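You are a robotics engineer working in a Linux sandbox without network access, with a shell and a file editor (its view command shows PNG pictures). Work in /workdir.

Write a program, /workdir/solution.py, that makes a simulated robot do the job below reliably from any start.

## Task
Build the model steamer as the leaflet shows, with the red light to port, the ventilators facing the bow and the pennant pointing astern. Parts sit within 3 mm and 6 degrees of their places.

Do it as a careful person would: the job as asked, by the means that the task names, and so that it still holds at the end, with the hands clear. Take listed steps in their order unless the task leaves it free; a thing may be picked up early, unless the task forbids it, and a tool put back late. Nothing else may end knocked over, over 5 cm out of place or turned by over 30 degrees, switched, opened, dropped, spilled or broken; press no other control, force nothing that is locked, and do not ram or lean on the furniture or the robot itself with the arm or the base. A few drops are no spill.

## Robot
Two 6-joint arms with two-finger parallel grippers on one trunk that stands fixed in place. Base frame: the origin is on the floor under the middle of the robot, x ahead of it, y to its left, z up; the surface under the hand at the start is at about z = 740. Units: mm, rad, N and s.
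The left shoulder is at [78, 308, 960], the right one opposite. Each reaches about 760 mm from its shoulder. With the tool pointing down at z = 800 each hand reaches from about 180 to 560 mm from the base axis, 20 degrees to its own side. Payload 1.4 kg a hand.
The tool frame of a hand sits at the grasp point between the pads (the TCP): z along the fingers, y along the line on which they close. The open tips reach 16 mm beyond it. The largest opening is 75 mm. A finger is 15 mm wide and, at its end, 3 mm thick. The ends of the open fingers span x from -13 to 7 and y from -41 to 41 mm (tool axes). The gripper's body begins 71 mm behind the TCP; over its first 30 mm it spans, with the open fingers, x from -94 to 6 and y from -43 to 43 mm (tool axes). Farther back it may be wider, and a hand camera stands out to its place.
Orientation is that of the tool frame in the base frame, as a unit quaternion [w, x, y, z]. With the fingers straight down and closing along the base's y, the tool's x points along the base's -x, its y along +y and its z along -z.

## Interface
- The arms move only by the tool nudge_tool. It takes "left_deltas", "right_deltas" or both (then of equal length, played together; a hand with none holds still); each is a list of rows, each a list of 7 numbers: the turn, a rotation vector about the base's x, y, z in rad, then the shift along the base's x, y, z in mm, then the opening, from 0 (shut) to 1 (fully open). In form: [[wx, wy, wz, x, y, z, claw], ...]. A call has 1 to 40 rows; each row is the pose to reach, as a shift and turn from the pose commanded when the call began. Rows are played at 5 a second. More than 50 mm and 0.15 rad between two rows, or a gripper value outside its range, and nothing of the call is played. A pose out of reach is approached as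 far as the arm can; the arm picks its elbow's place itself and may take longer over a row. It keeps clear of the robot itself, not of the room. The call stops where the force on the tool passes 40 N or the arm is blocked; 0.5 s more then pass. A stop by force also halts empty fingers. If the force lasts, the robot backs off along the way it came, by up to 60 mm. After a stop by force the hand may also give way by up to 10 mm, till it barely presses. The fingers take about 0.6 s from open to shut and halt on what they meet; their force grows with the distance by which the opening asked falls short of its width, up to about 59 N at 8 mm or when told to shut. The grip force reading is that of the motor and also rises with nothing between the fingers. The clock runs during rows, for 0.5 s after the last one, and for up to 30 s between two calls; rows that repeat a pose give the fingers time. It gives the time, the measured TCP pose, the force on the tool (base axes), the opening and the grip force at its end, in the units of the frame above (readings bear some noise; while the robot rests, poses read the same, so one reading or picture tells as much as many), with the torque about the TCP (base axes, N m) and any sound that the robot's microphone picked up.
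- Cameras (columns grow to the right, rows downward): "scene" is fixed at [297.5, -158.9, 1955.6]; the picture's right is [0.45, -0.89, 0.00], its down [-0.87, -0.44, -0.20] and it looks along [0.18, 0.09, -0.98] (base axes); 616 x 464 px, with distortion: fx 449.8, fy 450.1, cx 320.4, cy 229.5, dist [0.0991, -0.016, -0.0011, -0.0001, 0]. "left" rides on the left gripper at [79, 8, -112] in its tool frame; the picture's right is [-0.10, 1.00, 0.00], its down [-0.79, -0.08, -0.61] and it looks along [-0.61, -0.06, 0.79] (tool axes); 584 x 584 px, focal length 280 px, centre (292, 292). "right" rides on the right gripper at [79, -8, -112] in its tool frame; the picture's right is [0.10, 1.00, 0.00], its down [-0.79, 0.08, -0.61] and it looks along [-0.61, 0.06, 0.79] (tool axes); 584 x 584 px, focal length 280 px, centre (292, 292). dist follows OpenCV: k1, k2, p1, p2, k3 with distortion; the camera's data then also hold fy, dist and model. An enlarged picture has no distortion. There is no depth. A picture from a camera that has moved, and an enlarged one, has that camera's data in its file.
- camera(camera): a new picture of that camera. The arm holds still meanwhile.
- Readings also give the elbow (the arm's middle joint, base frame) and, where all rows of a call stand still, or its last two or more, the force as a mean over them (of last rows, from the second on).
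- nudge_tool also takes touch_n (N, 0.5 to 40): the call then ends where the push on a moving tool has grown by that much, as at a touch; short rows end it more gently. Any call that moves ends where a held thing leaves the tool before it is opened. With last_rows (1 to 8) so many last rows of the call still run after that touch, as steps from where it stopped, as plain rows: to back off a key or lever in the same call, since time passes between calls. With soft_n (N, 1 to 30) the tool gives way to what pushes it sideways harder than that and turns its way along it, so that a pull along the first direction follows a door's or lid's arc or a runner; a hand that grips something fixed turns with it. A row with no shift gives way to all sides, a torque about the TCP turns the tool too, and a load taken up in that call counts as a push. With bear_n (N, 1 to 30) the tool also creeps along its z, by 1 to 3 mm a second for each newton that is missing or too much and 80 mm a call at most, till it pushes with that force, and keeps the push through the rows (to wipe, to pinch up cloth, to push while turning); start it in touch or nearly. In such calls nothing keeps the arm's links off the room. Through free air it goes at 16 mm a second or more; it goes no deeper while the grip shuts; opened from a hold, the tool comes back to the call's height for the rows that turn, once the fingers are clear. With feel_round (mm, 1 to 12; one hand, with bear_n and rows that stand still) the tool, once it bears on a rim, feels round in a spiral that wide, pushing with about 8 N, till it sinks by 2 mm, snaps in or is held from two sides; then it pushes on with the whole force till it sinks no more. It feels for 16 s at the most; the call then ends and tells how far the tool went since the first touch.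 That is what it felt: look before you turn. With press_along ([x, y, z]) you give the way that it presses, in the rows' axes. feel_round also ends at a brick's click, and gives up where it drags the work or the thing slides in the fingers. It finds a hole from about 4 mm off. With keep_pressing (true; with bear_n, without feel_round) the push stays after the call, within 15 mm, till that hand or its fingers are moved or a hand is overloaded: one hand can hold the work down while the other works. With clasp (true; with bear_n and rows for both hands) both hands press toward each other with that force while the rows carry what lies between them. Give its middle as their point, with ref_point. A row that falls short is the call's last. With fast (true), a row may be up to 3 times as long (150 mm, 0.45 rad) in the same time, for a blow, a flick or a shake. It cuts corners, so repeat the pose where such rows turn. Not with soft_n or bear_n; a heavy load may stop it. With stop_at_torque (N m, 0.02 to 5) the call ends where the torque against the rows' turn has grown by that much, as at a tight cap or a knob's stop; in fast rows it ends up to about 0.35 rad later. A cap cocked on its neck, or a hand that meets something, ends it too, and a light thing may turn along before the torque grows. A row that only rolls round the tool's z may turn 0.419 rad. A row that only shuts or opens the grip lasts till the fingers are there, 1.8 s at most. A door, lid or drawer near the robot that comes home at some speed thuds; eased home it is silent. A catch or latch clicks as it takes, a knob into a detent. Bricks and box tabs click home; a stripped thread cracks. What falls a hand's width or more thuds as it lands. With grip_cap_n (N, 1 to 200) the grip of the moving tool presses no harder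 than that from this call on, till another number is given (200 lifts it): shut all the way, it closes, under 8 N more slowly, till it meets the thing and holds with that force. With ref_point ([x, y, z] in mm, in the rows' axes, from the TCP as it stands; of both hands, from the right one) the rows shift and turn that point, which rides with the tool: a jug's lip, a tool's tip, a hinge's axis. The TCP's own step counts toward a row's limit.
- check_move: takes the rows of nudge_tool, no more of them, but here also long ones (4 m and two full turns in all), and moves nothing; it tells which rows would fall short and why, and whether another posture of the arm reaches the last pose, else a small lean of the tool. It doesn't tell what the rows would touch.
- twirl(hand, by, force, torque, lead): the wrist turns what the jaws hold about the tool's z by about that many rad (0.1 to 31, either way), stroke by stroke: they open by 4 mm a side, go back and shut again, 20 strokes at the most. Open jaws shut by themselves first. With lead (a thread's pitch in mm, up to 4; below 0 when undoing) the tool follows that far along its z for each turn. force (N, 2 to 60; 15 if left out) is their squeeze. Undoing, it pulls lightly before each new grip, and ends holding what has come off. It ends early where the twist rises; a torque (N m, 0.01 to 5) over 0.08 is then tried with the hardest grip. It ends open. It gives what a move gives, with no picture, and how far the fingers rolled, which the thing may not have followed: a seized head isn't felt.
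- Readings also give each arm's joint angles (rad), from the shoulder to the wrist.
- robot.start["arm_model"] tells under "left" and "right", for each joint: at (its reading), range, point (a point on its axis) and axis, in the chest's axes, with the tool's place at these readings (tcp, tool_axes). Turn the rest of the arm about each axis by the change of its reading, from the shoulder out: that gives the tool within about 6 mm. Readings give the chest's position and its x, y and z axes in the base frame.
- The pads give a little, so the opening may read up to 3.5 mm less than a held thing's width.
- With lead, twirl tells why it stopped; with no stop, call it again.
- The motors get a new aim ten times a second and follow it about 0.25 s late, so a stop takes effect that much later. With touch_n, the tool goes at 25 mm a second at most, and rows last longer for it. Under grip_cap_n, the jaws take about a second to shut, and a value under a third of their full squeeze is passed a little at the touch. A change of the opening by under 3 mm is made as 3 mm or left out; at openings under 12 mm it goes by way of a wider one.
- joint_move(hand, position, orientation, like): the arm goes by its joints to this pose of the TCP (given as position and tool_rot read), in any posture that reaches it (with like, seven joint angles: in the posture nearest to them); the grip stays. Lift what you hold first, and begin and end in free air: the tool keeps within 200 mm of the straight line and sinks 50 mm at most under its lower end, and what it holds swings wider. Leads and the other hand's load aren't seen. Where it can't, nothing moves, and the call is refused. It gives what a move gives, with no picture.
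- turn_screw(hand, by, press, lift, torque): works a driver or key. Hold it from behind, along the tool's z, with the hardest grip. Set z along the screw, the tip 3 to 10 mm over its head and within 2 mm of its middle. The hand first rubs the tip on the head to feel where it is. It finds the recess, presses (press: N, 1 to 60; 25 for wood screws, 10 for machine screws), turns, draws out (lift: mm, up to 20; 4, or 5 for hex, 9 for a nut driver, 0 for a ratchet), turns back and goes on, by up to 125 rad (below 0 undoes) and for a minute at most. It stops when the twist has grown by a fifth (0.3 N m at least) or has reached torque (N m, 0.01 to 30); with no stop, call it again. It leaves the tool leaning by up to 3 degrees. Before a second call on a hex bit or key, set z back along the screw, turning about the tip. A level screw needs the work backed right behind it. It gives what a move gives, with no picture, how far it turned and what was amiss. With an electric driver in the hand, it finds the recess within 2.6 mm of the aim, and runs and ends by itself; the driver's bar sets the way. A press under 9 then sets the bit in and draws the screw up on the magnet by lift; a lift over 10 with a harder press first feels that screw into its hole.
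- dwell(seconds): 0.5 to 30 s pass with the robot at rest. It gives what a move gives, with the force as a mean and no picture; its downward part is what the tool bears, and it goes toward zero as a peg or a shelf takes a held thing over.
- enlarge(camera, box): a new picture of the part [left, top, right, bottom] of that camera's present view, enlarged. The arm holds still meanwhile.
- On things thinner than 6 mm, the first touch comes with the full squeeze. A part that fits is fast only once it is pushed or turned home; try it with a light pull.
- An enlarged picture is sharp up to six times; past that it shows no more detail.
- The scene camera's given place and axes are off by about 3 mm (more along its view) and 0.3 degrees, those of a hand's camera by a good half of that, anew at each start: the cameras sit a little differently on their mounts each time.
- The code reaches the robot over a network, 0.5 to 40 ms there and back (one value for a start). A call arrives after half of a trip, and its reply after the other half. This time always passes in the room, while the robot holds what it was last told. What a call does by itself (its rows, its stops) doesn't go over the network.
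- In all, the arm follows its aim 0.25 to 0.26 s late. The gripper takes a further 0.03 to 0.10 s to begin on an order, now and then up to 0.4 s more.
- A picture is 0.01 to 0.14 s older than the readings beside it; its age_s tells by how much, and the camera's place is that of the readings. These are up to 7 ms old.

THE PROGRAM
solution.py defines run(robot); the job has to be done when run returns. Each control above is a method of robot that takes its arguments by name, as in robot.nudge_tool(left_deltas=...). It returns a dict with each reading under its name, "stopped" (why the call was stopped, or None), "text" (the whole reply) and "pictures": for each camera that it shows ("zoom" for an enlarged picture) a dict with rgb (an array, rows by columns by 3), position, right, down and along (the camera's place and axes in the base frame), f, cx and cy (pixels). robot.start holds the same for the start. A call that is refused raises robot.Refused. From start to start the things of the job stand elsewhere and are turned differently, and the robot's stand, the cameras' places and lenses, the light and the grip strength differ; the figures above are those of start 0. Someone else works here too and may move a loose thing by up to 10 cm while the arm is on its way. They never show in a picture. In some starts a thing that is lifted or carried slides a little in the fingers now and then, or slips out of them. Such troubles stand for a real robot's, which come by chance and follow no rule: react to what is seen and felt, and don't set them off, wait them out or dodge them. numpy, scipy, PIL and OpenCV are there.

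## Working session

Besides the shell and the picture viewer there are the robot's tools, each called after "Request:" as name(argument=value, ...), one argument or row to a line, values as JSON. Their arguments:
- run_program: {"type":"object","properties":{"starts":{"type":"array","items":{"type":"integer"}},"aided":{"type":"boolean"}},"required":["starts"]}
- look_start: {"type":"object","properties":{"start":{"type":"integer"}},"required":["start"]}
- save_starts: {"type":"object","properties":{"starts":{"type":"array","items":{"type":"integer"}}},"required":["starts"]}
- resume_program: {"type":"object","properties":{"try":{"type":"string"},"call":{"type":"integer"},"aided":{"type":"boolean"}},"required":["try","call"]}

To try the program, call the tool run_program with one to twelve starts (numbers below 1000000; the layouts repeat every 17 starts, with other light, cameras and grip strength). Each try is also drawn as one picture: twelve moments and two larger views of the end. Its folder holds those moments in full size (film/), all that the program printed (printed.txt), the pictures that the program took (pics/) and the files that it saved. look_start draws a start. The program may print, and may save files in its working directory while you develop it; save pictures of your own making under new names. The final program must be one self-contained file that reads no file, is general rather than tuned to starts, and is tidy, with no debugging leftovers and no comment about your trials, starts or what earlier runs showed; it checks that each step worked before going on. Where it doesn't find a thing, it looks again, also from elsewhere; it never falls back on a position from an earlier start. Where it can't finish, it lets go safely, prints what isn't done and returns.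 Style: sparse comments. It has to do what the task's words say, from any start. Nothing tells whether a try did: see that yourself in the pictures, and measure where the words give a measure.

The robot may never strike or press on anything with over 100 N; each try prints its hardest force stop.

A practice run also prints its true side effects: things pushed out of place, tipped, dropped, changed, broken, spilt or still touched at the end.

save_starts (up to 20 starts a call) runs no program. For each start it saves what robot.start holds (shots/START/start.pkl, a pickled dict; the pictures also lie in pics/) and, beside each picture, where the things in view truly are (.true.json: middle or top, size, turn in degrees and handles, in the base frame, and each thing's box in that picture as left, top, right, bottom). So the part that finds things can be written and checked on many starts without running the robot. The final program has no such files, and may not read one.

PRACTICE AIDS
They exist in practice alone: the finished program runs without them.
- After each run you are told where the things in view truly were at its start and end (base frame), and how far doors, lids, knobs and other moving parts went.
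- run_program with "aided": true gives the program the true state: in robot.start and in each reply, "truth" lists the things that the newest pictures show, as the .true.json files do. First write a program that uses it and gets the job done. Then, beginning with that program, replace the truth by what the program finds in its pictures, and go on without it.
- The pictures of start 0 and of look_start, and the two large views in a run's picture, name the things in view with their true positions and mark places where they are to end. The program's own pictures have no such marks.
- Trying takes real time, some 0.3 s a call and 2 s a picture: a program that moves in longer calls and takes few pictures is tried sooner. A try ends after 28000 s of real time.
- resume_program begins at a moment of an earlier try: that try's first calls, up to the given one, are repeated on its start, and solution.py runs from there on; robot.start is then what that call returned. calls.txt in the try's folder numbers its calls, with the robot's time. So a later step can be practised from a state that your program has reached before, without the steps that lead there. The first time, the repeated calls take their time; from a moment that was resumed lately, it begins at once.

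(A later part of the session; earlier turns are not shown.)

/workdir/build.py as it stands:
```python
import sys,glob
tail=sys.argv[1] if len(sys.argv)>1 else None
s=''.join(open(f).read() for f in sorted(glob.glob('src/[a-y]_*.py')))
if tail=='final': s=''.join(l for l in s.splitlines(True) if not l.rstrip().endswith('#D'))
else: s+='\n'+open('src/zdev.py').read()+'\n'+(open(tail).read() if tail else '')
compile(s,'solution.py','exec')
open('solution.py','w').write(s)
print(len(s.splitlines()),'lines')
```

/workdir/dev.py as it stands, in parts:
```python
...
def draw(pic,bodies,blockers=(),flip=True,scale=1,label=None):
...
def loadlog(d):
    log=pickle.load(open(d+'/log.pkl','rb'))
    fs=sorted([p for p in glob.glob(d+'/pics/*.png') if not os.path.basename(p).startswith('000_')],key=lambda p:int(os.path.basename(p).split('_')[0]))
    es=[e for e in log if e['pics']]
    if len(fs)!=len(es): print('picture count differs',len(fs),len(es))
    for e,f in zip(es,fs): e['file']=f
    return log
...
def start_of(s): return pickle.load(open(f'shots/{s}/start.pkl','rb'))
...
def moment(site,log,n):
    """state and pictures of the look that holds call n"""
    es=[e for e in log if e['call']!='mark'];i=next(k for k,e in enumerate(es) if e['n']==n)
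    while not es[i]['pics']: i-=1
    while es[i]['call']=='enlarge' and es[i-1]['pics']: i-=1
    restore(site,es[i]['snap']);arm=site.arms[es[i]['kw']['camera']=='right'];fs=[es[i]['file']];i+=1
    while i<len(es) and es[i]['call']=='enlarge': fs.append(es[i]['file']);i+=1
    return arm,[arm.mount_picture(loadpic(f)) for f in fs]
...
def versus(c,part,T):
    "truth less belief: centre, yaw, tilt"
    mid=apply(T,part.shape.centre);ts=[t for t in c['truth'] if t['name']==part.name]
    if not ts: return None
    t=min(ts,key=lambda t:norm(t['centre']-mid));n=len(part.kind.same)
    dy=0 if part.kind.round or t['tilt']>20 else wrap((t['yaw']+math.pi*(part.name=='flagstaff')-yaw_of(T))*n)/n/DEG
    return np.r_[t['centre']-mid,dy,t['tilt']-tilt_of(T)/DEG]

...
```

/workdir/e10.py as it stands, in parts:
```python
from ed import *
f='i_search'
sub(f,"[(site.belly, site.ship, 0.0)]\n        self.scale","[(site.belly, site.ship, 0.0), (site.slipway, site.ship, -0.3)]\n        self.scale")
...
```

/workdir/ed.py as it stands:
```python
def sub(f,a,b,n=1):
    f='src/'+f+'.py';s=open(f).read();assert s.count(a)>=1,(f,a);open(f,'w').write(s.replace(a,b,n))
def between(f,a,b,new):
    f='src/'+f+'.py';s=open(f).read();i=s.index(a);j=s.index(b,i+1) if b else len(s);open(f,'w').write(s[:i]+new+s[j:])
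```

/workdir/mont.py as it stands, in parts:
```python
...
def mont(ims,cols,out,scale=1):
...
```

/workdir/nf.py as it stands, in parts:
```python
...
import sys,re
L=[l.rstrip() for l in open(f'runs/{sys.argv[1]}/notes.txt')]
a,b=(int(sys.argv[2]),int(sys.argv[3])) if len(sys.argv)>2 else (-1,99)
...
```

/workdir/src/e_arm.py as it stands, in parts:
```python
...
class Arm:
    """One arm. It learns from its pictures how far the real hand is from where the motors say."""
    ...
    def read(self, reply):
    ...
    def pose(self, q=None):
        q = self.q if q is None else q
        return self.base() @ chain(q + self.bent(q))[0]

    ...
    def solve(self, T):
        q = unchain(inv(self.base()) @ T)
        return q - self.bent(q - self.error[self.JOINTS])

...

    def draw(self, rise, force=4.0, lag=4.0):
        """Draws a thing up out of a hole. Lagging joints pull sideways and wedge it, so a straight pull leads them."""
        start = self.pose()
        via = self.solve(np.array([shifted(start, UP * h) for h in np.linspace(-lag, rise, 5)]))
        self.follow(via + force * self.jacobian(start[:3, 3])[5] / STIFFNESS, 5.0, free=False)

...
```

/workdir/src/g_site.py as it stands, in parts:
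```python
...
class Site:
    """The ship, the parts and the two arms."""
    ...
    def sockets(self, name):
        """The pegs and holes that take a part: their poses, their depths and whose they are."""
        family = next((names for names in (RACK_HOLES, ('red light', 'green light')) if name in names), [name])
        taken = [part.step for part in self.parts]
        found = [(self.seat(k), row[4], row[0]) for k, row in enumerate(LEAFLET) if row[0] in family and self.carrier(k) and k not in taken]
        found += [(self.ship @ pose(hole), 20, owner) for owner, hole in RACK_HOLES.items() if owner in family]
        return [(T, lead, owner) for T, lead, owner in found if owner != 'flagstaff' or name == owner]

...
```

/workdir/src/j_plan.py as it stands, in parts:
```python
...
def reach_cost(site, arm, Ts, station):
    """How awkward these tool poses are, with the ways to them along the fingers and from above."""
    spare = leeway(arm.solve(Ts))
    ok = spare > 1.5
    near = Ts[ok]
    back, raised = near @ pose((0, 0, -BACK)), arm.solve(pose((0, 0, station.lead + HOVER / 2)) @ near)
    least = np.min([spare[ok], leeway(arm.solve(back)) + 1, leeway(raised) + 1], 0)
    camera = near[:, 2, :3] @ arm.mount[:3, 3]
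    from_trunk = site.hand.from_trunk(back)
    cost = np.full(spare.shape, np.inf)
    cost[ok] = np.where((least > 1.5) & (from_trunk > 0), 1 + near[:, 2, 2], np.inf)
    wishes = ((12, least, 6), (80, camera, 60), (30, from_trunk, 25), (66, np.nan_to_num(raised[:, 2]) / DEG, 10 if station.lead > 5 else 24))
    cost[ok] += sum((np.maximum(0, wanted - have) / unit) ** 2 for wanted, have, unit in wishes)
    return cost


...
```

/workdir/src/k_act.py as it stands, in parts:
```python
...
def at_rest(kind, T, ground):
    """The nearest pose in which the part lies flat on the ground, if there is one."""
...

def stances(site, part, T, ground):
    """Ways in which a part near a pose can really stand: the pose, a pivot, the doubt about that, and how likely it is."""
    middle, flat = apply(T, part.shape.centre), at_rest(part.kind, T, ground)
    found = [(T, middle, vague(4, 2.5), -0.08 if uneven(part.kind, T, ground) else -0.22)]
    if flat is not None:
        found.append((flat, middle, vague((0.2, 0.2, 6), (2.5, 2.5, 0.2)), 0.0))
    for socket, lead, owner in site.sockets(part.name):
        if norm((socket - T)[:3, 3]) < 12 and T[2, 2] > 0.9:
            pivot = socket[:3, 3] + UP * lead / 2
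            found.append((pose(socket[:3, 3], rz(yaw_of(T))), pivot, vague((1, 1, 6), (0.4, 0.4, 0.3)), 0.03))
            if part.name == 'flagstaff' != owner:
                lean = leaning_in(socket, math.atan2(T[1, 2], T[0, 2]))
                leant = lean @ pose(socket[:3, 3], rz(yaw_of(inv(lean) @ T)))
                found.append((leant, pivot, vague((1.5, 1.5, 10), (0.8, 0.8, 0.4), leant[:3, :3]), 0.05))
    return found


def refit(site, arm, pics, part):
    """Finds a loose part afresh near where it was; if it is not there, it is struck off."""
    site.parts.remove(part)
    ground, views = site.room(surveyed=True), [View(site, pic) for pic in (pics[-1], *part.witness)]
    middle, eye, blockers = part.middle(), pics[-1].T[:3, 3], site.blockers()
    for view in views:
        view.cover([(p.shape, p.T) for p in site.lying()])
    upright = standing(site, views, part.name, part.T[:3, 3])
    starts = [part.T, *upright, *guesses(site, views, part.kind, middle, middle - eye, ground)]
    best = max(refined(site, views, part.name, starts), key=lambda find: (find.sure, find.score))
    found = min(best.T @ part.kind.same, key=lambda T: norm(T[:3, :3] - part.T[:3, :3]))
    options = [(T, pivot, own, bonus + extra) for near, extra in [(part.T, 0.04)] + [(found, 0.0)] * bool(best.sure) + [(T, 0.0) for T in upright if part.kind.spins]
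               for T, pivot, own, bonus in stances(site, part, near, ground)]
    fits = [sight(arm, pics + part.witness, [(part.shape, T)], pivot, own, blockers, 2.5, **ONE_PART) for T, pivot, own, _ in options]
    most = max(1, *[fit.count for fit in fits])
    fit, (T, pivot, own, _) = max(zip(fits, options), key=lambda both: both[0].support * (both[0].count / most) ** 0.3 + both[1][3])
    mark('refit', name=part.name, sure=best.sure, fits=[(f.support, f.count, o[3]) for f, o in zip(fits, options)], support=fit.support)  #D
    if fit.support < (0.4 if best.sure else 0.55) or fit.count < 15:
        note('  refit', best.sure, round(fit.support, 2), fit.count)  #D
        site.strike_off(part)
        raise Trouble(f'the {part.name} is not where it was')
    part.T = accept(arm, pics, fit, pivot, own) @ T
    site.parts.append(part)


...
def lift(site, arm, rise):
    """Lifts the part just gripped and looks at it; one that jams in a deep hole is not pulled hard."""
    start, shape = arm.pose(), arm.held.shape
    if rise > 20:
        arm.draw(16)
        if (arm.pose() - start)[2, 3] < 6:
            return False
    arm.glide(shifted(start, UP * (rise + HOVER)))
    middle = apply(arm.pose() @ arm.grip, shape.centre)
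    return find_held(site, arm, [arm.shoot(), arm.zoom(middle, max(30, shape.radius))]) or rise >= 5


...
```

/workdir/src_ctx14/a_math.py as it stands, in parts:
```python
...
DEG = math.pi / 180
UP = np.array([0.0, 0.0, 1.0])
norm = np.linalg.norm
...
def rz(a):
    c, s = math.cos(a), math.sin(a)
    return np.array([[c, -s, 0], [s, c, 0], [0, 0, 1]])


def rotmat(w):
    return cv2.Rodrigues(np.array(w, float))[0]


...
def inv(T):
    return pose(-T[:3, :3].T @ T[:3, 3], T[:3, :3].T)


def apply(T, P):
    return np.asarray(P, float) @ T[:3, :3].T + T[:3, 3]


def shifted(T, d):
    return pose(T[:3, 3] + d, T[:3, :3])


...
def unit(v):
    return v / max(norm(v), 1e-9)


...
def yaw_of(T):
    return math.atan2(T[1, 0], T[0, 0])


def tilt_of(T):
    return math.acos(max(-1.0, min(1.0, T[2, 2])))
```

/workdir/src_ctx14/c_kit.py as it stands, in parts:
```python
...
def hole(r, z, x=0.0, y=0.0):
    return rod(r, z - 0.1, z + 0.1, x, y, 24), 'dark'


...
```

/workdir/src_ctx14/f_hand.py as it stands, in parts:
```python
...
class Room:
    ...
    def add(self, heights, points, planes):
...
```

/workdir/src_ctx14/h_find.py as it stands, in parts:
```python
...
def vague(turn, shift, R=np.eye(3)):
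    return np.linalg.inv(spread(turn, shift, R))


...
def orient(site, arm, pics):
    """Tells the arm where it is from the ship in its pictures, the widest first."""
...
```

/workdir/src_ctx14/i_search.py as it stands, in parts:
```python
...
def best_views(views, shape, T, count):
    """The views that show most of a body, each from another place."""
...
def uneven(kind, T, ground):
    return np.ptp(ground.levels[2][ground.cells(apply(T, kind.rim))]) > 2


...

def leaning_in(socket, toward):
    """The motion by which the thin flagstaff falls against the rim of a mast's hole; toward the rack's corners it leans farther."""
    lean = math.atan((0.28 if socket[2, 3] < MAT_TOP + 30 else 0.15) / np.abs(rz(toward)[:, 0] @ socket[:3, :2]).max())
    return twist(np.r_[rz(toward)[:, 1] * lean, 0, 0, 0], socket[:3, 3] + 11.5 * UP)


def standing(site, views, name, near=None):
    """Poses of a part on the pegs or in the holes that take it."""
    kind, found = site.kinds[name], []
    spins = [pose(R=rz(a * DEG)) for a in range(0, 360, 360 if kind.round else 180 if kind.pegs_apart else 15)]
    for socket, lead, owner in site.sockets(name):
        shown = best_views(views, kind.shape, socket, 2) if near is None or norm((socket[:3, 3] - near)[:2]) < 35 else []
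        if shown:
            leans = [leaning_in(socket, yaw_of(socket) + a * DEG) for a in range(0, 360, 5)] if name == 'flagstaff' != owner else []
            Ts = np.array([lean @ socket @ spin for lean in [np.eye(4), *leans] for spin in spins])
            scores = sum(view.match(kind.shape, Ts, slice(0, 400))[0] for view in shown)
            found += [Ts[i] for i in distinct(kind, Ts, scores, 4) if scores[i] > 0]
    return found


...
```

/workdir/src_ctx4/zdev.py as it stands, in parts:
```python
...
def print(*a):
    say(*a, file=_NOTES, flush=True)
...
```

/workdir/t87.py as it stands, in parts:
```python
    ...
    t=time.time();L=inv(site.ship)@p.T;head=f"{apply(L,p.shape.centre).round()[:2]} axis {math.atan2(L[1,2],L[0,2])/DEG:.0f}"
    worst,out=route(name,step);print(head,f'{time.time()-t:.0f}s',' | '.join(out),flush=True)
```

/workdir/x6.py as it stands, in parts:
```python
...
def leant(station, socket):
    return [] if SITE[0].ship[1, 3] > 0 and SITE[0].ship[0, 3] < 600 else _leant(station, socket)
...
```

```bash
cd /workdir && export OMP_NUM_THREADS=1 OPENBLAS_NUM_THREADS=1 && cat > /tmp/e3.py <<'E'
from ed import *
sub('i_search','''def leaning_in(socket, toward):
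    """The motion by which the thin flagstaff falls against the rim of a mast's hole; toward the rack's corners it leans farther."""
    lean = math.atan((0.28 if''','''def leaning_in(socket, toward, share=1.0):
    """The motion by which the thin flagstaff falls against the rim of a mast's hole; toward the rack's corners it leans farther."""
    lean = share * math.atan((0.28 if''')
sub('i_search','''            leans = [leaning_in(socket, yaw_of(socket) + a * DEG) for a in range(0, 360, 5)] if name == 'flagstaff' != owner else []
''','''            shares = () if name != 'flagstaff' else (0.25,) if name == owner else (0.25, 0.5, 1)
            leans = [leaning_in(socket, yaw_of(socket) + a * DEG, share) for share in shares for a in np.arange(0, 360, 5 / share)]
''')
sub('k_act','''            if part.name == 'flagstaff' != owner:
''','''            if part.name == 'flagstaff':
                found.append((shifted(T, UP * (socket - T)[2, 3]), pivot, vague((3, 3, 10), (1.2, 1.2, 0.3)), -0.02))
            if part.name == 'flagstaff' != owner:
''')
sub('e_arm','''    def draw(self, rise, force=4.0, lag=4.0):
        """Draws a thing up out of a hole. Lagging joints pull sideways and wedge it, so a straight pull leads them."""
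        start = self.pose()
        via = self.solve(np.array([shifted(start, UP * h) for h in np.linspace(-lag, rise, 5)]))
''','''    def draw(self, rise, force):
        """Draws a thing up out of a hole. Lagging joints pull sideways and wedge it, so a straight pull leads them."""
        start = self.pose()
        via = self.solve(np.array([shifted(start, UP * h) for h in np.linspace(-1, rise, 5)]))
''')
sub('k_act','arm.draw(16)','arm.draw(15, 3.2)')
E
python3 /tmp/e3.py && cat > t107.py <<'E'
"replay of the flagstaff's looks from above: t107 RUN..."
from dev import *
import dev,re
dev.note=lambda *a:None
for run in sys.argv[1:]:
    d='runs/'+run;log=loadlog(d);site=Site(NS(start=start_of(int(d.split('start')[1])%17)))
    for l in open(d+'/notes.txt'):
        if 'from above' not in l: continue
        n=int(l.split()[-1]);arm,pics=moment(site,log,n);orient(site,arm,pics);site.handled.add('flagstaff')
        part=next(p for p in site.parts if p.name=='flagstaff');t=time.time()
        try: refit(site,arm,pics,part);res=f"{apply(inv(site.ship), part.T[:3, 3]).round(1)} lean {tilt_of(part.T)/DEG:.0f} yaw {yaw_of(inv(site.ship) @ part.T) / DEG:.0f}"
        except Trouble as e: res=str(e)
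        print(run[-3:],re.sub(r' +',' ',l.strip()[11:]),'->',re.sub(r' +',' ',res),f'{time.time()-t:.0f}s',flush=True)
E
(python3 t107.py 028_start100 028_start102 028_start103 028_start105 027_start105 027_start103 > /tmp/a.txt &  python3 t107.py 027_start100 027_start102 > /tmp/b.txt; wait); cat /tmp/a.txt /tmp/b.txt
```

```text
100 [ 329.97 -240.02 -0.02] lean 1 yaw 0 114 -> [ 330. -240. -0.] lean 1 yaw 0 2s
100 [ 329.65 -238.49 17.37] lean 5 yaw 123 149 -> [ 330.5 -240.5 -0. ] lean 4 yaw 120 2s
100 [-208.08 -0.01 62.61] lean 1 yaw -179 281 -> [-208.1 -0. 62.6] lean 1 yaw -179 0s
102 [ 329.96 -239.99 0.01] lean 1 yaw 0 112 -> [ 330. -240. 0.] lean 1 yaw 0 2s
102 [ 277.65 -241.3 15.22] lean 5 yaw -150 144 -> [ 278.8 -242.5 -0. ] lean 7 yaw -150 2s
102 [ 279.1 -241.93 -0.86] lean 7 yaw -150 159 -> [ 279. -241.8 -0. ] lean 7 yaw -150 1s
102 [-208.18 0.05 62.57] lean 0 yaw 180 195 -> [-208.2 0. 62.6] lean 0 yaw 180 3s
103 [ 330. -240.01 -0. ] lean 2 yaw 0 114 -> [ 330. -240. -0.] lean 2 yaw 0 2s
103 [ 229.68 -236.56 15.71] lean 5 yaw 122 149 -> [ 228.2 -238.9 0. ] lean 6 yaw 120 2s
103 [ 222.26 -255.29 16.81] lean 28 yaw 116 257 -> [ 222.3 -255.3 16.8] lean 28 yaw 116 1s
103 [-207.95 -0.02 62.59] lean 2 yaw -178 293 -> [-207.9 -0. 62.6] lean 2 yaw -178 0s
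105 [ 329.98 -240.01 -0.02] lean 2 yaw 0 111 -> [ 330. -240. -0.] lean 2 yaw 0 2s
105 [ 283.02 -243.26 0.87] lean 22 yaw -169 145 -> [ 283. -243.3 0.9] lean 22 yaw -169 2s
105 [-207.88 -0.05 62.55] lean 1 yaw -180 179 -> [-207.9 -0.1 62.6] lean 1 yaw -180 2s
105 [ 329.81 -240. -0.24] lean 2 yaw 0 691 -> [ 329.9 -239.8 -0. ] lean 2 yaw 0 2s
105 [ 228.93 -234.66 2.06] lean 7 yaw 122 727 -> [ 228.4 -231.8 -0.2] lean 6 yaw 123 2s
105 [ 233.13 -242.99 0.74] lean 22 yaw 121 761 -> [ 233.1 -243. 0.7] lean 22 yaw 121 2s
105 [ 228.22 -243.11 0.28] lean 16 yaw 119 796 -> [ 228.2 -243.1 0.3] lean 16 yaw 119 2s
105 [-207.85 -0.05 62.55] lean 1 yaw -180 827 -> [-207.9 -0.1 62.6] lean 1 yaw -180 0s
103 [ 329.81 -240. 0.02] lean 2 yaw 0 617 -> [ 329.8 -240. 0. ] lean 2 yaw 0 2s
103 [ 230.66 -244.72 2.06] lean 17 yaw 101 653 -> [ 230.6 -243.9 0.1] lean 17 yaw 101 2s
103 [-208.13 0.15 62.45] lean 2 yaw 172 694 -> [-208.2 0.1 62.4] lean 2 yaw 172 0s
103 [-207.8 -0.05 62.59] lean 1 yaw -180 730 -> [-207.8 -0.1 62.6] lean 2 yaw -180 2s
100 [ 329.78 -240.02 -0. ] lean 2 yaw -0 625 -> [ 329.8 -240. -0. ] lean 2 yaw -0 2s
100 [ 329.73 -240.08 0.08] lean 2 yaw 118 660 -> [ 329.7 -240.1 0.1] lean 2 yaw 118 2s
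100 [ 329.97 -240.09 0.08] lean 3 yaw 118 675 -> [ 330. -240.1 0.1] lean 3 yaw 118 2s
100 [ 330.51 -240.55 1.13] lean 3 yaw 113 691 -> [ 330.5 -240.8 -0. ] lean 4 yaw 112 2s
100 [ 330.43 -241.07 0.92] lean 4 yaw 113 706 -> [ 330.5 -240.9 0. ] lean 4 yaw 113 2s
100 [ 330.62 -241.05 0.9 ] lean 5 yaw 114 721 -> [ 330.7 -241. 0. ] lean 5 yaw 114 2s
100 [ 330.57 -240.96 0.73] lean 5 yaw 114 736 -> [ 330.6 -241.2 0. ] lean 5 yaw 114 2s
100 [ 329.56 -235.84 18.95] lean 7 yaw 80 751 -> [ 330.8 -240.5 -0. ] lean 4 yaw 80 2s
100 [ 330.75 -241.58 1.11] lean 5 yaw 78 769 -> [ 330.8 -241.6 0.1] lean 5 yaw 78 2s
100 [ 330.64 -241.08 0.89] lean 4 yaw 84 785 -> [ 330.7 -241.7 0. ] lean 5 yaw 84 2s
100 [ 226.99 -243.27 0.86] lean 22 yaw 12 815 -> [ 227. -243.3 0.9] lean 22 yaw 12 2s
100 [-208.01 0.02 62.52] lean 1 yaw 126 850 -> [-208. 0. 62.5] lean 1 yaw 126 2s
100 [-208.11 0.02 62.6 ] lean 0 yaw 175 882 -> [-208.1 0. 62.6] lean 0 yaw 175 0s
100 [-208.04 0.04 62.6 ] lean 1 yaw 180 917 -> [-208. 0. 62.6] lean 1 yaw 180 0s
102 [ 329.83 -239.96 0.02] lean 2 yaw 0 644 -> [ 329.8 -239.9 0. ] lean 2 yaw 0 2s
102 [ 233.2 -243.07 0.86] lean 22 yaw 121 677 -> [ 233.2 -243.1 0.9] lean 22 yaw 121 3s
102 [ 233.32 -243.04 0.89] lean 22 yaw 125 709 -> [ 233.3 -243. 0.9] lean 22 yaw 125 3s
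102 [ 233.24 -243. 0.86] lean 22 yaw 122 743 -> [ 233.2 -243. 0.9] lean 22 yaw 122 2s
102 [ 230. -243.35 0.46] lean 17 yaw 119 777 -> [ 230. -243.4 0.5] lean 17 yaw 119 2s
102 [ 233.22 -243.06 0.85] lean 22 yaw 122 793 -> [ 233.2 -243.1 0.9] lean 22 yaw 122 2s
102 [ 233.3 -243.05 0.88] lean 22 yaw 125 826 -> [ 233.3 -243. 0.9] lean 22 yaw 125 2s
102 [ 230.25 -243.44 0.45] lean 17 yaw 123 861 -> [ 230.2 -243.4 0.4] lean 17 yaw 123 2s
102 [ 231.45 -243.34 0.59] lean 19 yaw 119 876 -> [ 231.5 -243.3 0.6] lean 19 yaw 119 2s
102 [-207.9 -0. 62.53] lean 1 yaw -176 910 -> [-207.9 -0. 62.5] lean 2 yaw -176 0s
102 [-207.96 0.04 62.56] lean 2 yaw -173 949 -> [-207.9 0. 62.6] lean 2 yaw -173 0s
102 [-207.81 -0.14 61.92] lean 2 yaw -180 994 -> [-208. -0.5 62.3] lean 2 yaw -180 0s
```

```bash
cd /workdir && export OMP_NUM_THREADS=1 OPENBLAS_NUM_THREADS=1 && cat > t108.py <<'E'
"draw a refit of the flagstaff: t108 RUN:N ..."
from dev import *
import dev
dev.note=lambda *a:None
def mk(tag,**k):
    if tag=='refit': print(k['sure'],[(round(a,2),b,round(c,2)) for a,b,c in k['fits']])
dev.mark=mk;ims=[]
for a in sys.argv[1:]:
    run,n=a.split(':');d='runs/'+run;log=loadlog(d);site=Site(NS(start=start_of(int(d.split('start')[1])%17)))
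    arm,pics=moment(site,log,int(n));orient(site,arm,pics);site.handled.add('flagstaff')
    part=next(p for p in site.parts if p.name=='flagstaff');refit(site,arm,pics,part)
    print(apply(inv(site.ship), part.T[:3, 3]).round(1),tilt_of(part.T)/DEG,apply(inv(site.ship),pics[0].T[:3,3]))
    ims+=[draw(pics[-1],[(part.shape,part.T),(site.slipway,site.ship)],label=a)]
mont(ims,2,'v/m.png',1)
E
python3 t108.py 027_start105:727 028_start103:257
```

```text
True [(0.26, 309, -0.04), (0.12, 319, 0.07), (0.12, 319, 0.02), (0.06, 300, 0.09), (0.81, 286, -0.08), (0.2, 319, 0.03), (0.76, 299, -0.02), (0.05, 289, 0.05), (0.54, 264, -0.08), (0.11, 318, 0.03), (0.45, 279, -0.02), (0.14, 274, 0.05), (0.39, 341, -0.08), (0.09, 410, 0.03), (0.35, 340, -0.02), (0.07, 352, 0.05), (0.6, 272, -0.08), (0.09, 313, 0.03), (0.61, 274, -0.02), (0.2, 230, 0.05), (0.42, 252, -0.08), (0.07, 312, 0.03), (0.42, 246, -0.02), (0.42, 248, 0.05)]
[ 228.4 -231.8   -0.2] 6.132721284026932 [ 218.27 -289.07  206.13]
True [(0.19, 365, -0.04), (0.13, 356, 0.04), (0.51, 358, -0.08)]
[ 222.3 -255.3   16.8] 27.856503519841088 [ 235.82 -285.71  225.23]
```

View /workdir/v/m.png

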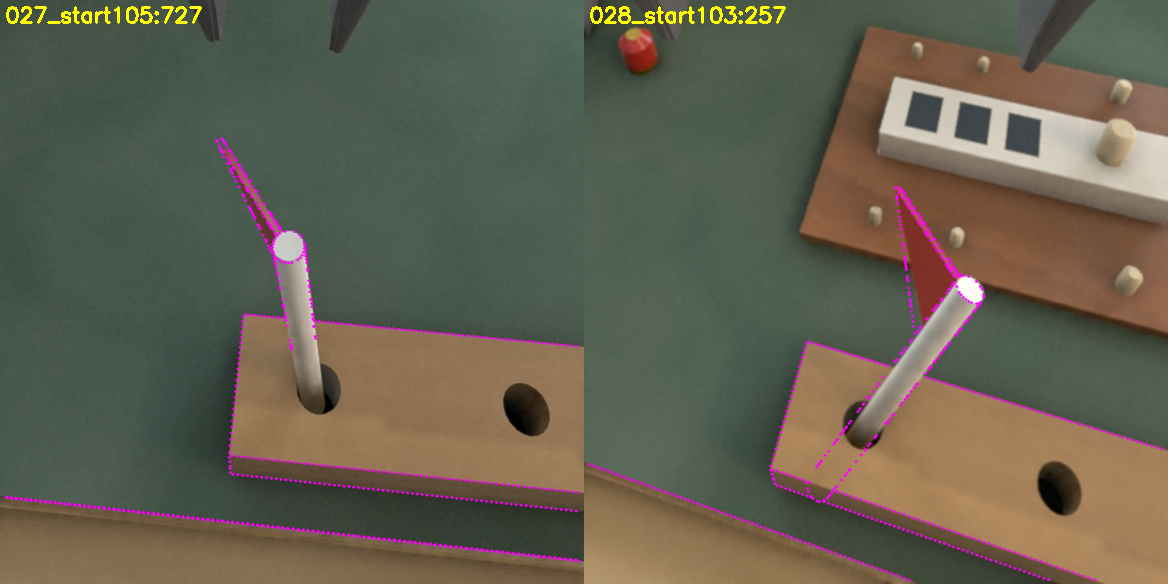

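```bash
cd /workdir && export OMP_NUM_THREADS=1 OPENBLAS_NUM_THREADS=1 && cat > /tmp/e4.py <<'E'
from ed import *
sub('i_search','''        shown = best_views(views, kind.shape, socket, 2) if near is None or norm((socket[:3, 3] - near)[:2]) < 35 else []
''','''        shown = best_views(views, kind.shape, socket, 2) if near is None else views if norm((socket[:3, 3] - near)[:2]) < 35 else []
''')
s=open('src/k_act.py').read()
a=s.index("def stances(");b=s.index("def refit(")
s=s[:a]+'''def through(mouth, depth, T, eye):
    """The flagstaff's pose that runs through the mouth of a hole and shows its top to the eye where the pose T does."""
    ray = unit(apply(T, (0, 0, 80)) - eye)
    nearest = eye + ray * ((mouth - eye) @ ray)
    top = nearest - ray * math.sqrt(max(0, (80 - depth) ** 2 - norm(nearest - mouth) ** 2))
    axis = unit(top - mouth)
    return pose(mouth - axis * depth / max(axis[2], 0.9), rotmat(np.cross(T[:3, 2], axis)) @ T[:3, :3])


def stances(site, part, T, ground, eye):
    """Ways in which a part near a pose can really stand: the pose, a pivot, the doubt about that, and how likely it is."""
    middle, flat = apply(T, part.shape.centre), at_rest(part.kind, T, ground)
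    found = [(T, middle, vague(4, 2.5), -0.08 if uneven(part.kind, T, ground) else -0.22)]
    if flat is not None:
        found.append((flat, middle, vague((0.2, 0.2, 6), (2.5, 2.5, 0.2)), 0.0))
    for socket, lead, _ in site.sockets(part.name):
        foot, mouth = socket[:3, 3], socket[:3, 3] + UP * lead
        if norm(foot - T[:3, 3]) < 12 and T[2, 2] > 0.9:
            found.append((pose(foot, rz(yaw_of(T))), (foot + mouth) / 2, vague((1, 1, 6), (0.4, 0.4, 0.3)), 0.03))
        if part.name == 'flagstaff' and norm(mouth - T[:3, 3]) < 35 and T[2, 2] > 0.8:
            found.append((through(mouth, lead, T, eye), mouth, vague((4, 4, 10), (1.5, 1.5, 0.5)), 0.0))
    return found


'''+s[b:]
s=s.replace("stances(site, part, near, ground)]","stances(site, part, near, ground, eye)]")
open('src/k_act.py','w').write(s)
E
python3 /tmp/e4.py; grep -n "stances(" src/*.py; (python3 t107.py 028_start100 028_start102 028_start103 028_start105 027_start105 027_start103 > /tmp/a.txt &  python3 t107.py 027_start100 027_start102 > /tmp/b.txt; wait); cat /tmp/a.txt /tmp/b.txt | grep -v "lean [12] yaw -\?0 "; python3 t108.py 027_start105:727 028_start103:257
```

```text
src/k_act.py:55:def stances(site, part, T, ground, eye):
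src/k_act.py:82:               for T, pivot, own, bonus in stances(site, part, near, ground, eye)]
100 [ 329.65 -238.49 17.37] lean 5 yaw 123 149 -> [ 330.6 -241.2 -0. ] lean 5 yaw 119 2s
100 [-208.08 -0.01 62.61] lean 1 yaw -179 281 -> [-208.1 -0. 62.6] lean 1 yaw -179 0s
102 [ 277.65 -241.3 15.22] lean 5 yaw -150 144 -> [ 279.1 -241.9 -0.1] lean 7 yaw -150 2s
102 [ 279.1 -241.93 -0.86] lean 7 yaw -150 159 -> [ 279.2 -241.8 -0.1] lean 7 yaw -150 2s
102 [-208.18 0.05 62.57] lean 0 yaw 180 195 -> [-208.2 0. 62.6] lean 0 yaw 180 2s
103 [ 229.68 -236.56 15.71] lean 5 yaw 122 149 -> [ 228.1 -240.9 0. ] lean 7 yaw 120 2s
103 [ 222.26 -255.29 16.81] lean 28 yaw 116 257 -> [ 225.6 -245.4 0.1] lean 24 yaw 119 2s
103 [-207.95 -0.02 62.59] lean 2 yaw -178 293 -> [-207.9 -0. 62.6] lean 2 yaw -178 0s
105 [ 283.02 -243.26 0.87] lean 22 yaw -169 145 -> [ 283.7 -245.4 -0.1] lean 24 yaw -169 2s
105 [-207.88 -0.05 62.55] lean 1 yaw -180 179 -> [-207.9 -0.1 62.6] lean 1 yaw -180 2s
105 [ 228.93 -234.66 2.06] lean 7 yaw 122 727 -> [ 231.2 -242.8 -0.1] lean 11 yaw 119 2s
105 [ 233.13 -242.99 0.74] lean 22 yaw 121 761 -> [ 234.6 -246. -0. ] lean 25 yaw 120 2s
105 [ 228.22 -243.11 0.28] lean 16 yaw 119 796 -> [ 227.9 -244.9 -0.1] lean 17 yaw 118 2s
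105 [-207.85 -0.05 62.55] lean 1 yaw -180 827 -> [-207.9 -0.1 62.6] lean 1 yaw -180 0s
103 [ 230.66 -244.72 2.06] lean 17 yaw 101 653 -> [ 230.3 -246. 0.1] lean 19 yaw 101 2s
103 [-208.13 0.15 62.45] lean 2 yaw 172 694 -> [-208.2 0.1 62.4] lean 2 yaw 172 0s
103 [-207.8 -0.05 62.59] lean 1 yaw -180 730 -> [-207.8 -0.1 62.6] lean 2 yaw -180 3s
100 [ 329.73 -240.08 0.08] lean 2 yaw 118 660 -> [ 329.7 -240.1 0.1] lean 2 yaw 118 2s
100 [ 329.97 -240.09 0.08] lean 3 yaw 118 675 -> [ 330. -240.1 0.1] lean 3 yaw 118 2s
100 [ 330.51 -240.55 1.13] lean 3 yaw 113 691 -> [ 330.6 -241. -0. ] lean 4 yaw 112 2s
100 [ 330.43 -241.07 0.92] lean 4 yaw 113 706 -> [ 330.5 -241.3 -0. ] lean 5 yaw 113 2s
100 [ 330.62 -241.05 0.9 ] lean 5 yaw 114 721 -> [ 330.7 -241.2 -0. ] lean 5 yaw 114 2s
100 [ 330.57 -240.96 0.73] lean 5 yaw 114 736 -> [ 330.6 -241.2 0. ] lean 5 yaw 114 2s
100 [ 329.56 -235.84 18.95] lean 7 yaw 80 751 -> [ 330.8 -240.6 -0. ] lean 4 yaw 80 2s
100 [ 330.75 -241.58 1.11] lean 5 yaw 78 769 -> [ 330.8 -241.1 0.1] lean 5 yaw 78 2s
100 [ 330.64 -241.08 0.89] lean 4 yaw 84 785 -> [ 330.7 -240.8 -0. ] lean 5 yaw 84 2s
100 [ 226.99 -243.27 0.86] lean 22 yaw 12 815 -> [ 226.4 -245. -0.1] lean 24 yaw 13 2s
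100 [-208.01 0.02 62.52] lean 1 yaw 126 850 -> [-208. 0. 62.5] lean 1 yaw 126 2s
100 [-208.11 0.02 62.6 ] lean 0 yaw 175 882 -> [-208.1 0. 62.6] lean 0 yaw 175 0s
100 [-208.04 0.04 62.6 ] lean 1 yaw 180 917 -> [-208. 0. 62.6] lean 1 yaw 180 0s
102 [ 233.2 -243.07 0.86] lean 22 yaw 121 677 -> [ 234.7 -246.2 0.1] lean 25 yaw 119 2s
102 [ 233.32 -243.04 0.89] lean 22 yaw 125 709 -> [ 234.6 -245.6 0.1] lean 25 yaw 124 2s
102 [ 233.24 -243. 0.86] lean 22 yaw 122 743 -> [ 234.7 -245.9 0.1] lean 25 yaw 121 2s
102 [ 230. -243.35 0.46] lean 17 yaw 119 777 -> [ 230.1 -245.2 0.1] lean 19 yaw 118 2s
102 [ 233.22 -243.06 0.85] lean 22 yaw 122 793 -> [ 234.9 -246.5 0.2] lean 25 yaw 120 2s
102 [ 233.3 -243.05 0.88] lean 22 yaw 125 826 -> [ 234.7 -245.9 0.1] lean 25 yaw 124 2s
102 [ 230.25 -243.44 0.45] lean 17 yaw 123 861 -> [ 230.3 -245.5 0.1] lean 19 yaw 122 2s
102 [ 231.45 -243.34 0.59] lean 19 yaw 119 876 -> [ 232.2 -246.1 0.1] lean 21 yaw 118 2s
102 [-207.9 -0. 62.53] lean 1 yaw -176 910 -> [-207.9 -0. 62.5] lean 2 yaw -176 0s
102 [-207.96 0.04 62.56] lean 2 yaw -173 949 -> [-207.9 0. 62.6] lean 2 yaw -173 0s
102 [-207.81 -0.14 61.92] lean 2 yaw -180 994 -> [-208. -0.5 62.3] lean 2 yaw -180 0s
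True [(0.26, 309, -0.04), (0.12, 319, 0.07), (0.13, 321, 0.04), (0.81, 286, -0.08), (0.2, 319, 0.03), (0.88, 283, 0.0), (0.54, 264, -0.08), (0.11, 318, 0.03), (0.45, 275, 0.0), (0.39, 341, -0.08), (0.09, 410, 0.03), (0.36, 339, 0.0), (0.6, 272, -0.08), (0.09, 313, 0.03), (0.6, 274, 0.0), (0.42, 252, -0.08), (0.07, 312, 0.03), (0.43, 242, 0.0)]
[ 231.2 -242.8   -0.1] 11.321360683280565 [ 218.29 -289.07  206.14]
True [(0.19, 365, -0.04), (0.13, 356, 0.04), (0.17, 307, 0.04), (0.85, 304, -0.08), (0.06, 306, 0.03), (0.77, 298, 0.0), (0.85, 304, -0.08), (0.07, 301, 0.03), (0.78, 299, 0.0), (0.59, 288, -0.08), (0.11, 224, 0.03), (0.52, 287, 0.0), (0.48, 351, -0.08), (0.05, 310, 0.03), (0.38, 331, 0.0), (0.7, 250, -0.08), (0.1, 318, 0.03), (0.64, 236, 0.0)]
[ 225.6 -245.4    0.1] 24.490096777897993 [ 235.81 -285.72  225.18]
```

```bash
cd /workdir && export OMP_NUM_THREADS=1 OPENBLAS_NUM_THREADS=1 && cat > /tmp/e5.py <<'E'
from ed import *
s=open('src/k_act.py').read()
a=s.index("def through(");b=s.index("def refit(")
t=s[a:b]
t=t.replace('''def through(mouth, depth, T, eye):
    """The flagstaff's pose that runs through the mouth of a hole and shows its top to the eye where the pose T does."""''','''def through(point, depth, T, eye):
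    """The flagstaff's pose that runs through a point so far above its foot, and shows its top to the eye where the pose T does."""''')
t=t.replace("(mouth - eye)","(point - eye)").replace("nearest - mouth","nearest - point").replace("top - mouth","top - point").replace("pose(mouth - axis * depth / max(axis[2], 0.9)","pose(point - axis * depth")
t=t.replace('''        foot, mouth = socket[:3, 3], socket[:3, 3] + UP * lead
        if norm(foot - T[:3, 3]) < 12 and T[2, 2] > 0.9:
            found.append((pose(foot, rz(yaw_of(T))), (foot + mouth) / 2, vague((1, 1, 6), (0.4, 0.4, 0.3)), 0.03))
        if part.name == 'flagstaff' and norm(mouth - T[:3, 3]) < 35 and T[2, 2] > 0.8:
            found.append((through(mouth, lead, T, eye), mouth, vague((4, 4, 10), (1.5, 1.5, 0.5)), 0.0))
''','''        pivot = socket[:3, 3] + UP * lead / 2
        if norm((socket - T)[:3, 3]) < 12 and T[2, 2] > 0.9:
            found.append((pose(socket[:3, 3], rz(yaw_of(T))), pivot, vague((1, 1, 6), (0.4, 0.4, 0.3)), 0.03))
        if part.name == 'flagstaff' and norm(pivot - T[:3, 3]) < 28 and T[2, 2] > 0.8:
            found.append((through(pivot, lead / 2, T, eye), pivot, vague((4, 4, 10), (1.2, 1.2, 0.6)), 0.0))
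''')
open('src/k_act.py','w').write(s[:a]+t+s[b:])
E
python3 /tmp/e5.py; (python3 t107.py 028_start100 028_start102 028_start103 028_start105 027_start105 027_start103 > /tmp/a.txt &  python3 t107.py 027_start102 > /tmp/b.txt; wait); cat /tmp/a.txt /tmp/b.txt | grep -v "lean [12] yaw -\?0 "; python3 t108.py 027_start105:727 028_start103:257
```

```text
100 [ 329.65 -238.49 17.37] lean 5 yaw 123 149 -> [ 330.5 -240.6 0. ] lean 5 yaw 120 2s
100 [-208.08 -0.01 62.61] lean 1 yaw -179 281 -> [-208.1 -0. 62.6] lean 1 yaw -179 0s
102 [ 277.65 -241.3 15.22] lean 5 yaw -150 144 -> [ 279.3 -241.1 0. ] lean 6 yaw -150 2s
102 [ 279.1 -241.93 -0.86] lean 7 yaw -150 159 -> [ 279.3 -241.3 -0. ] lean 7 yaw -150 2s
102 [-208.18 0.05 62.57] lean 0 yaw 180 195 -> [-208.2 0. 62.6] lean 0 yaw 180 2s
103 [ 229.68 -236.56 15.71] lean 5 yaw 122 149 -> [ 228.2 -240.4 0.1] lean 7 yaw 120 2s
103 [ 222.26 -255.29 16.81] lean 28 yaw 116 257 -> [ 227. -243. 0.7] lean 22 yaw 120 2s
103 [-207.95 -0.02 62.59] lean 2 yaw -178 293 -> [-207.9 -0. 62.6] lean 2 yaw -178 0s
105 [ 283.02 -243.26 0.87] lean 22 yaw -169 145 -> [ 283. -243.2 0.7] lean 22 yaw -169 2s
105 [-207.88 -0.05 62.55] lean 1 yaw -180 179 -> [-207.9 -0.1 62.6] lean 1 yaw -180 3s
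105 [ 228.93 -234.66 2.06] lean 7 yaw 122 727 -> [ 230.7 -241.2 0.1] lean 10 yaw 120 2s
105 [ 233.13 -242.99 0.74] lean 22 yaw 121 761 -> [ 233.1 -242.9 0.5] lean 22 yaw 121 2s
105 [ 228.22 -243.11 0.28] lean 16 yaw 119 796 -> [ 228. -243. 0.2] lean 16 yaw 119 2s
105 [-207.85 -0.05 62.55] lean 1 yaw -180 827 -> [-207.9 -0.1 62.6] lean 1 yaw -180 0s
103 [ 230.66 -244.72 2.06] lean 17 yaw 101 653 -> [ 230.6 -243.1 0.5] lean 17 yaw 102 2s
103 [-208.13 0.15 62.45] lean 2 yaw 172 694 -> [-208.2 0.1 62.4] lean 2 yaw 172 0s
103 [-207.8 -0.05 62.59] lean 1 yaw -180 730 -> [-207.8 -0.1 62.6] lean 2 yaw -180 3s
102 [ 233.2 -243.07 0.86] lean 22 yaw 121 677 -> [ 233.1 -242.9 0.7] lean 22 yaw 121 2s
102 [ 233.32 -243.04 0.89] lean 22 yaw 125 709 -> [ 233.3 -242.9 0.7] lean 22 yaw 125 2s
102 [ 233.24 -243. 0.86] lean 22 yaw 122 743 -> [ 233.2 -242.8 0.7] lean 22 yaw 122 2s
102 [ 230. -243.35 0.46] lean 17 yaw 119 777 -> [ 229.8 -243.1 0.5] lean 17 yaw 119 2s
102 [ 233.22 -243.06 0.85] lean 22 yaw 122 793 -> [ 233.1 -242.8 0.7] lean 22 yaw 122 2s
102 [ 233.3 -243.05 0.88] lean 22 yaw 125 826 -> [ 233.3 -242.9 0.7] lean 22 yaw 125 2s
102 [ 230.25 -243.44 0.45] lean 17 yaw 123 861 -> [ 230. -243.3 0.5] lean 17 yaw 123 2s
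102 [ 231.45 -243.34 0.59] lean 19 yaw 119 876 -> [ 231.4 -243.1 0.6] lean 19 yaw 119 2s
102 [-207.9 -0. 62.53] lean 1 yaw -176 910 -> [-207.9 -0. 62.5] lean 2 yaw -176 0s
102 [-207.96 0.04 62.56] lean 2 yaw -173 949 -> [-207.9 0. 62.6] lean 2 yaw -173 0s
102 [-207.81 -0.14 61.92] lean 2 yaw -180 994 -> [-208. -0.5 62.3] lean 2 yaw -180 0s
True [(0.26, 309, -0.04), (0.12, 319, 0.07), (0.12, 318, 0.04), (0.81, 286, -0.08), (0.2, 319, 0.03), (0.9, 288, 0.0), (0.54, 264, -0.08), (0.11, 318, 0.03), (0.45, 279, 0.0), (0.39, 341, -0.08), (0.09, 410, 0.03), (0.36, 338, 0.0), (0.6, 272, -0.08), (0.09, 313, 0.03), (0.6, 274, 0.0), (0.42, 252, -0.08), (0.07, 312, 0.03), (0.42, 250, 0.0)]
[ 230.7 -241.2    0.1] 10.153369914510122 [ 218.28 -289.07  206.14]
True [(0.19, 365, -0.04), (0.13, 356, 0.04), (0.16, 307, 0.04), (0.85, 304, -0.08), (0.06, 306, 0.03), (0.84, 304, 0.0), (0.85, 304, -0.08), (0.07, 301, 0.03), (0.84, 304, 0.0), (0.59, 288, -0.08), (0.11, 224, 0.03), (0.57, 287, 0.0), (0.48, 351, -0.08), (0.05, 310, 0.03), (0.46, 349, 0.0), (0.7, 250, -0.08), (0.1, 318, 0.03), (0.68, 250, 0.0)]
[ 227.  -243.     0.7] 21.742160820838695 [ 235.83 -285.7   225.21]
```

```bash
cd /workdir && export OMP_NUM_THREADS=1 OPENBLAS_NUM_THREADS=1
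python3 build.py && python3 lint.py | tail -3; python3 dry2.py 8 3 2>&1 | tail -4; df -h /workdir | tail -1
```

```text
2716 lines
STEP 2 n 57 hold r w31 t54>54 ln0 e66/66 fr18/18 c3
  peck 0 n1 lead 10 land [0.2 0.4] rot [-0.2 -0.2  0.4] h 18 -> [-1.1 -0.3  2.2]
  in drop 5 h 2.2 seen [-1.   1.2  0.4 -1.1 -0.3  2.2]
63 151.5
/dev/vda        252G   13G   69G  16% /
```

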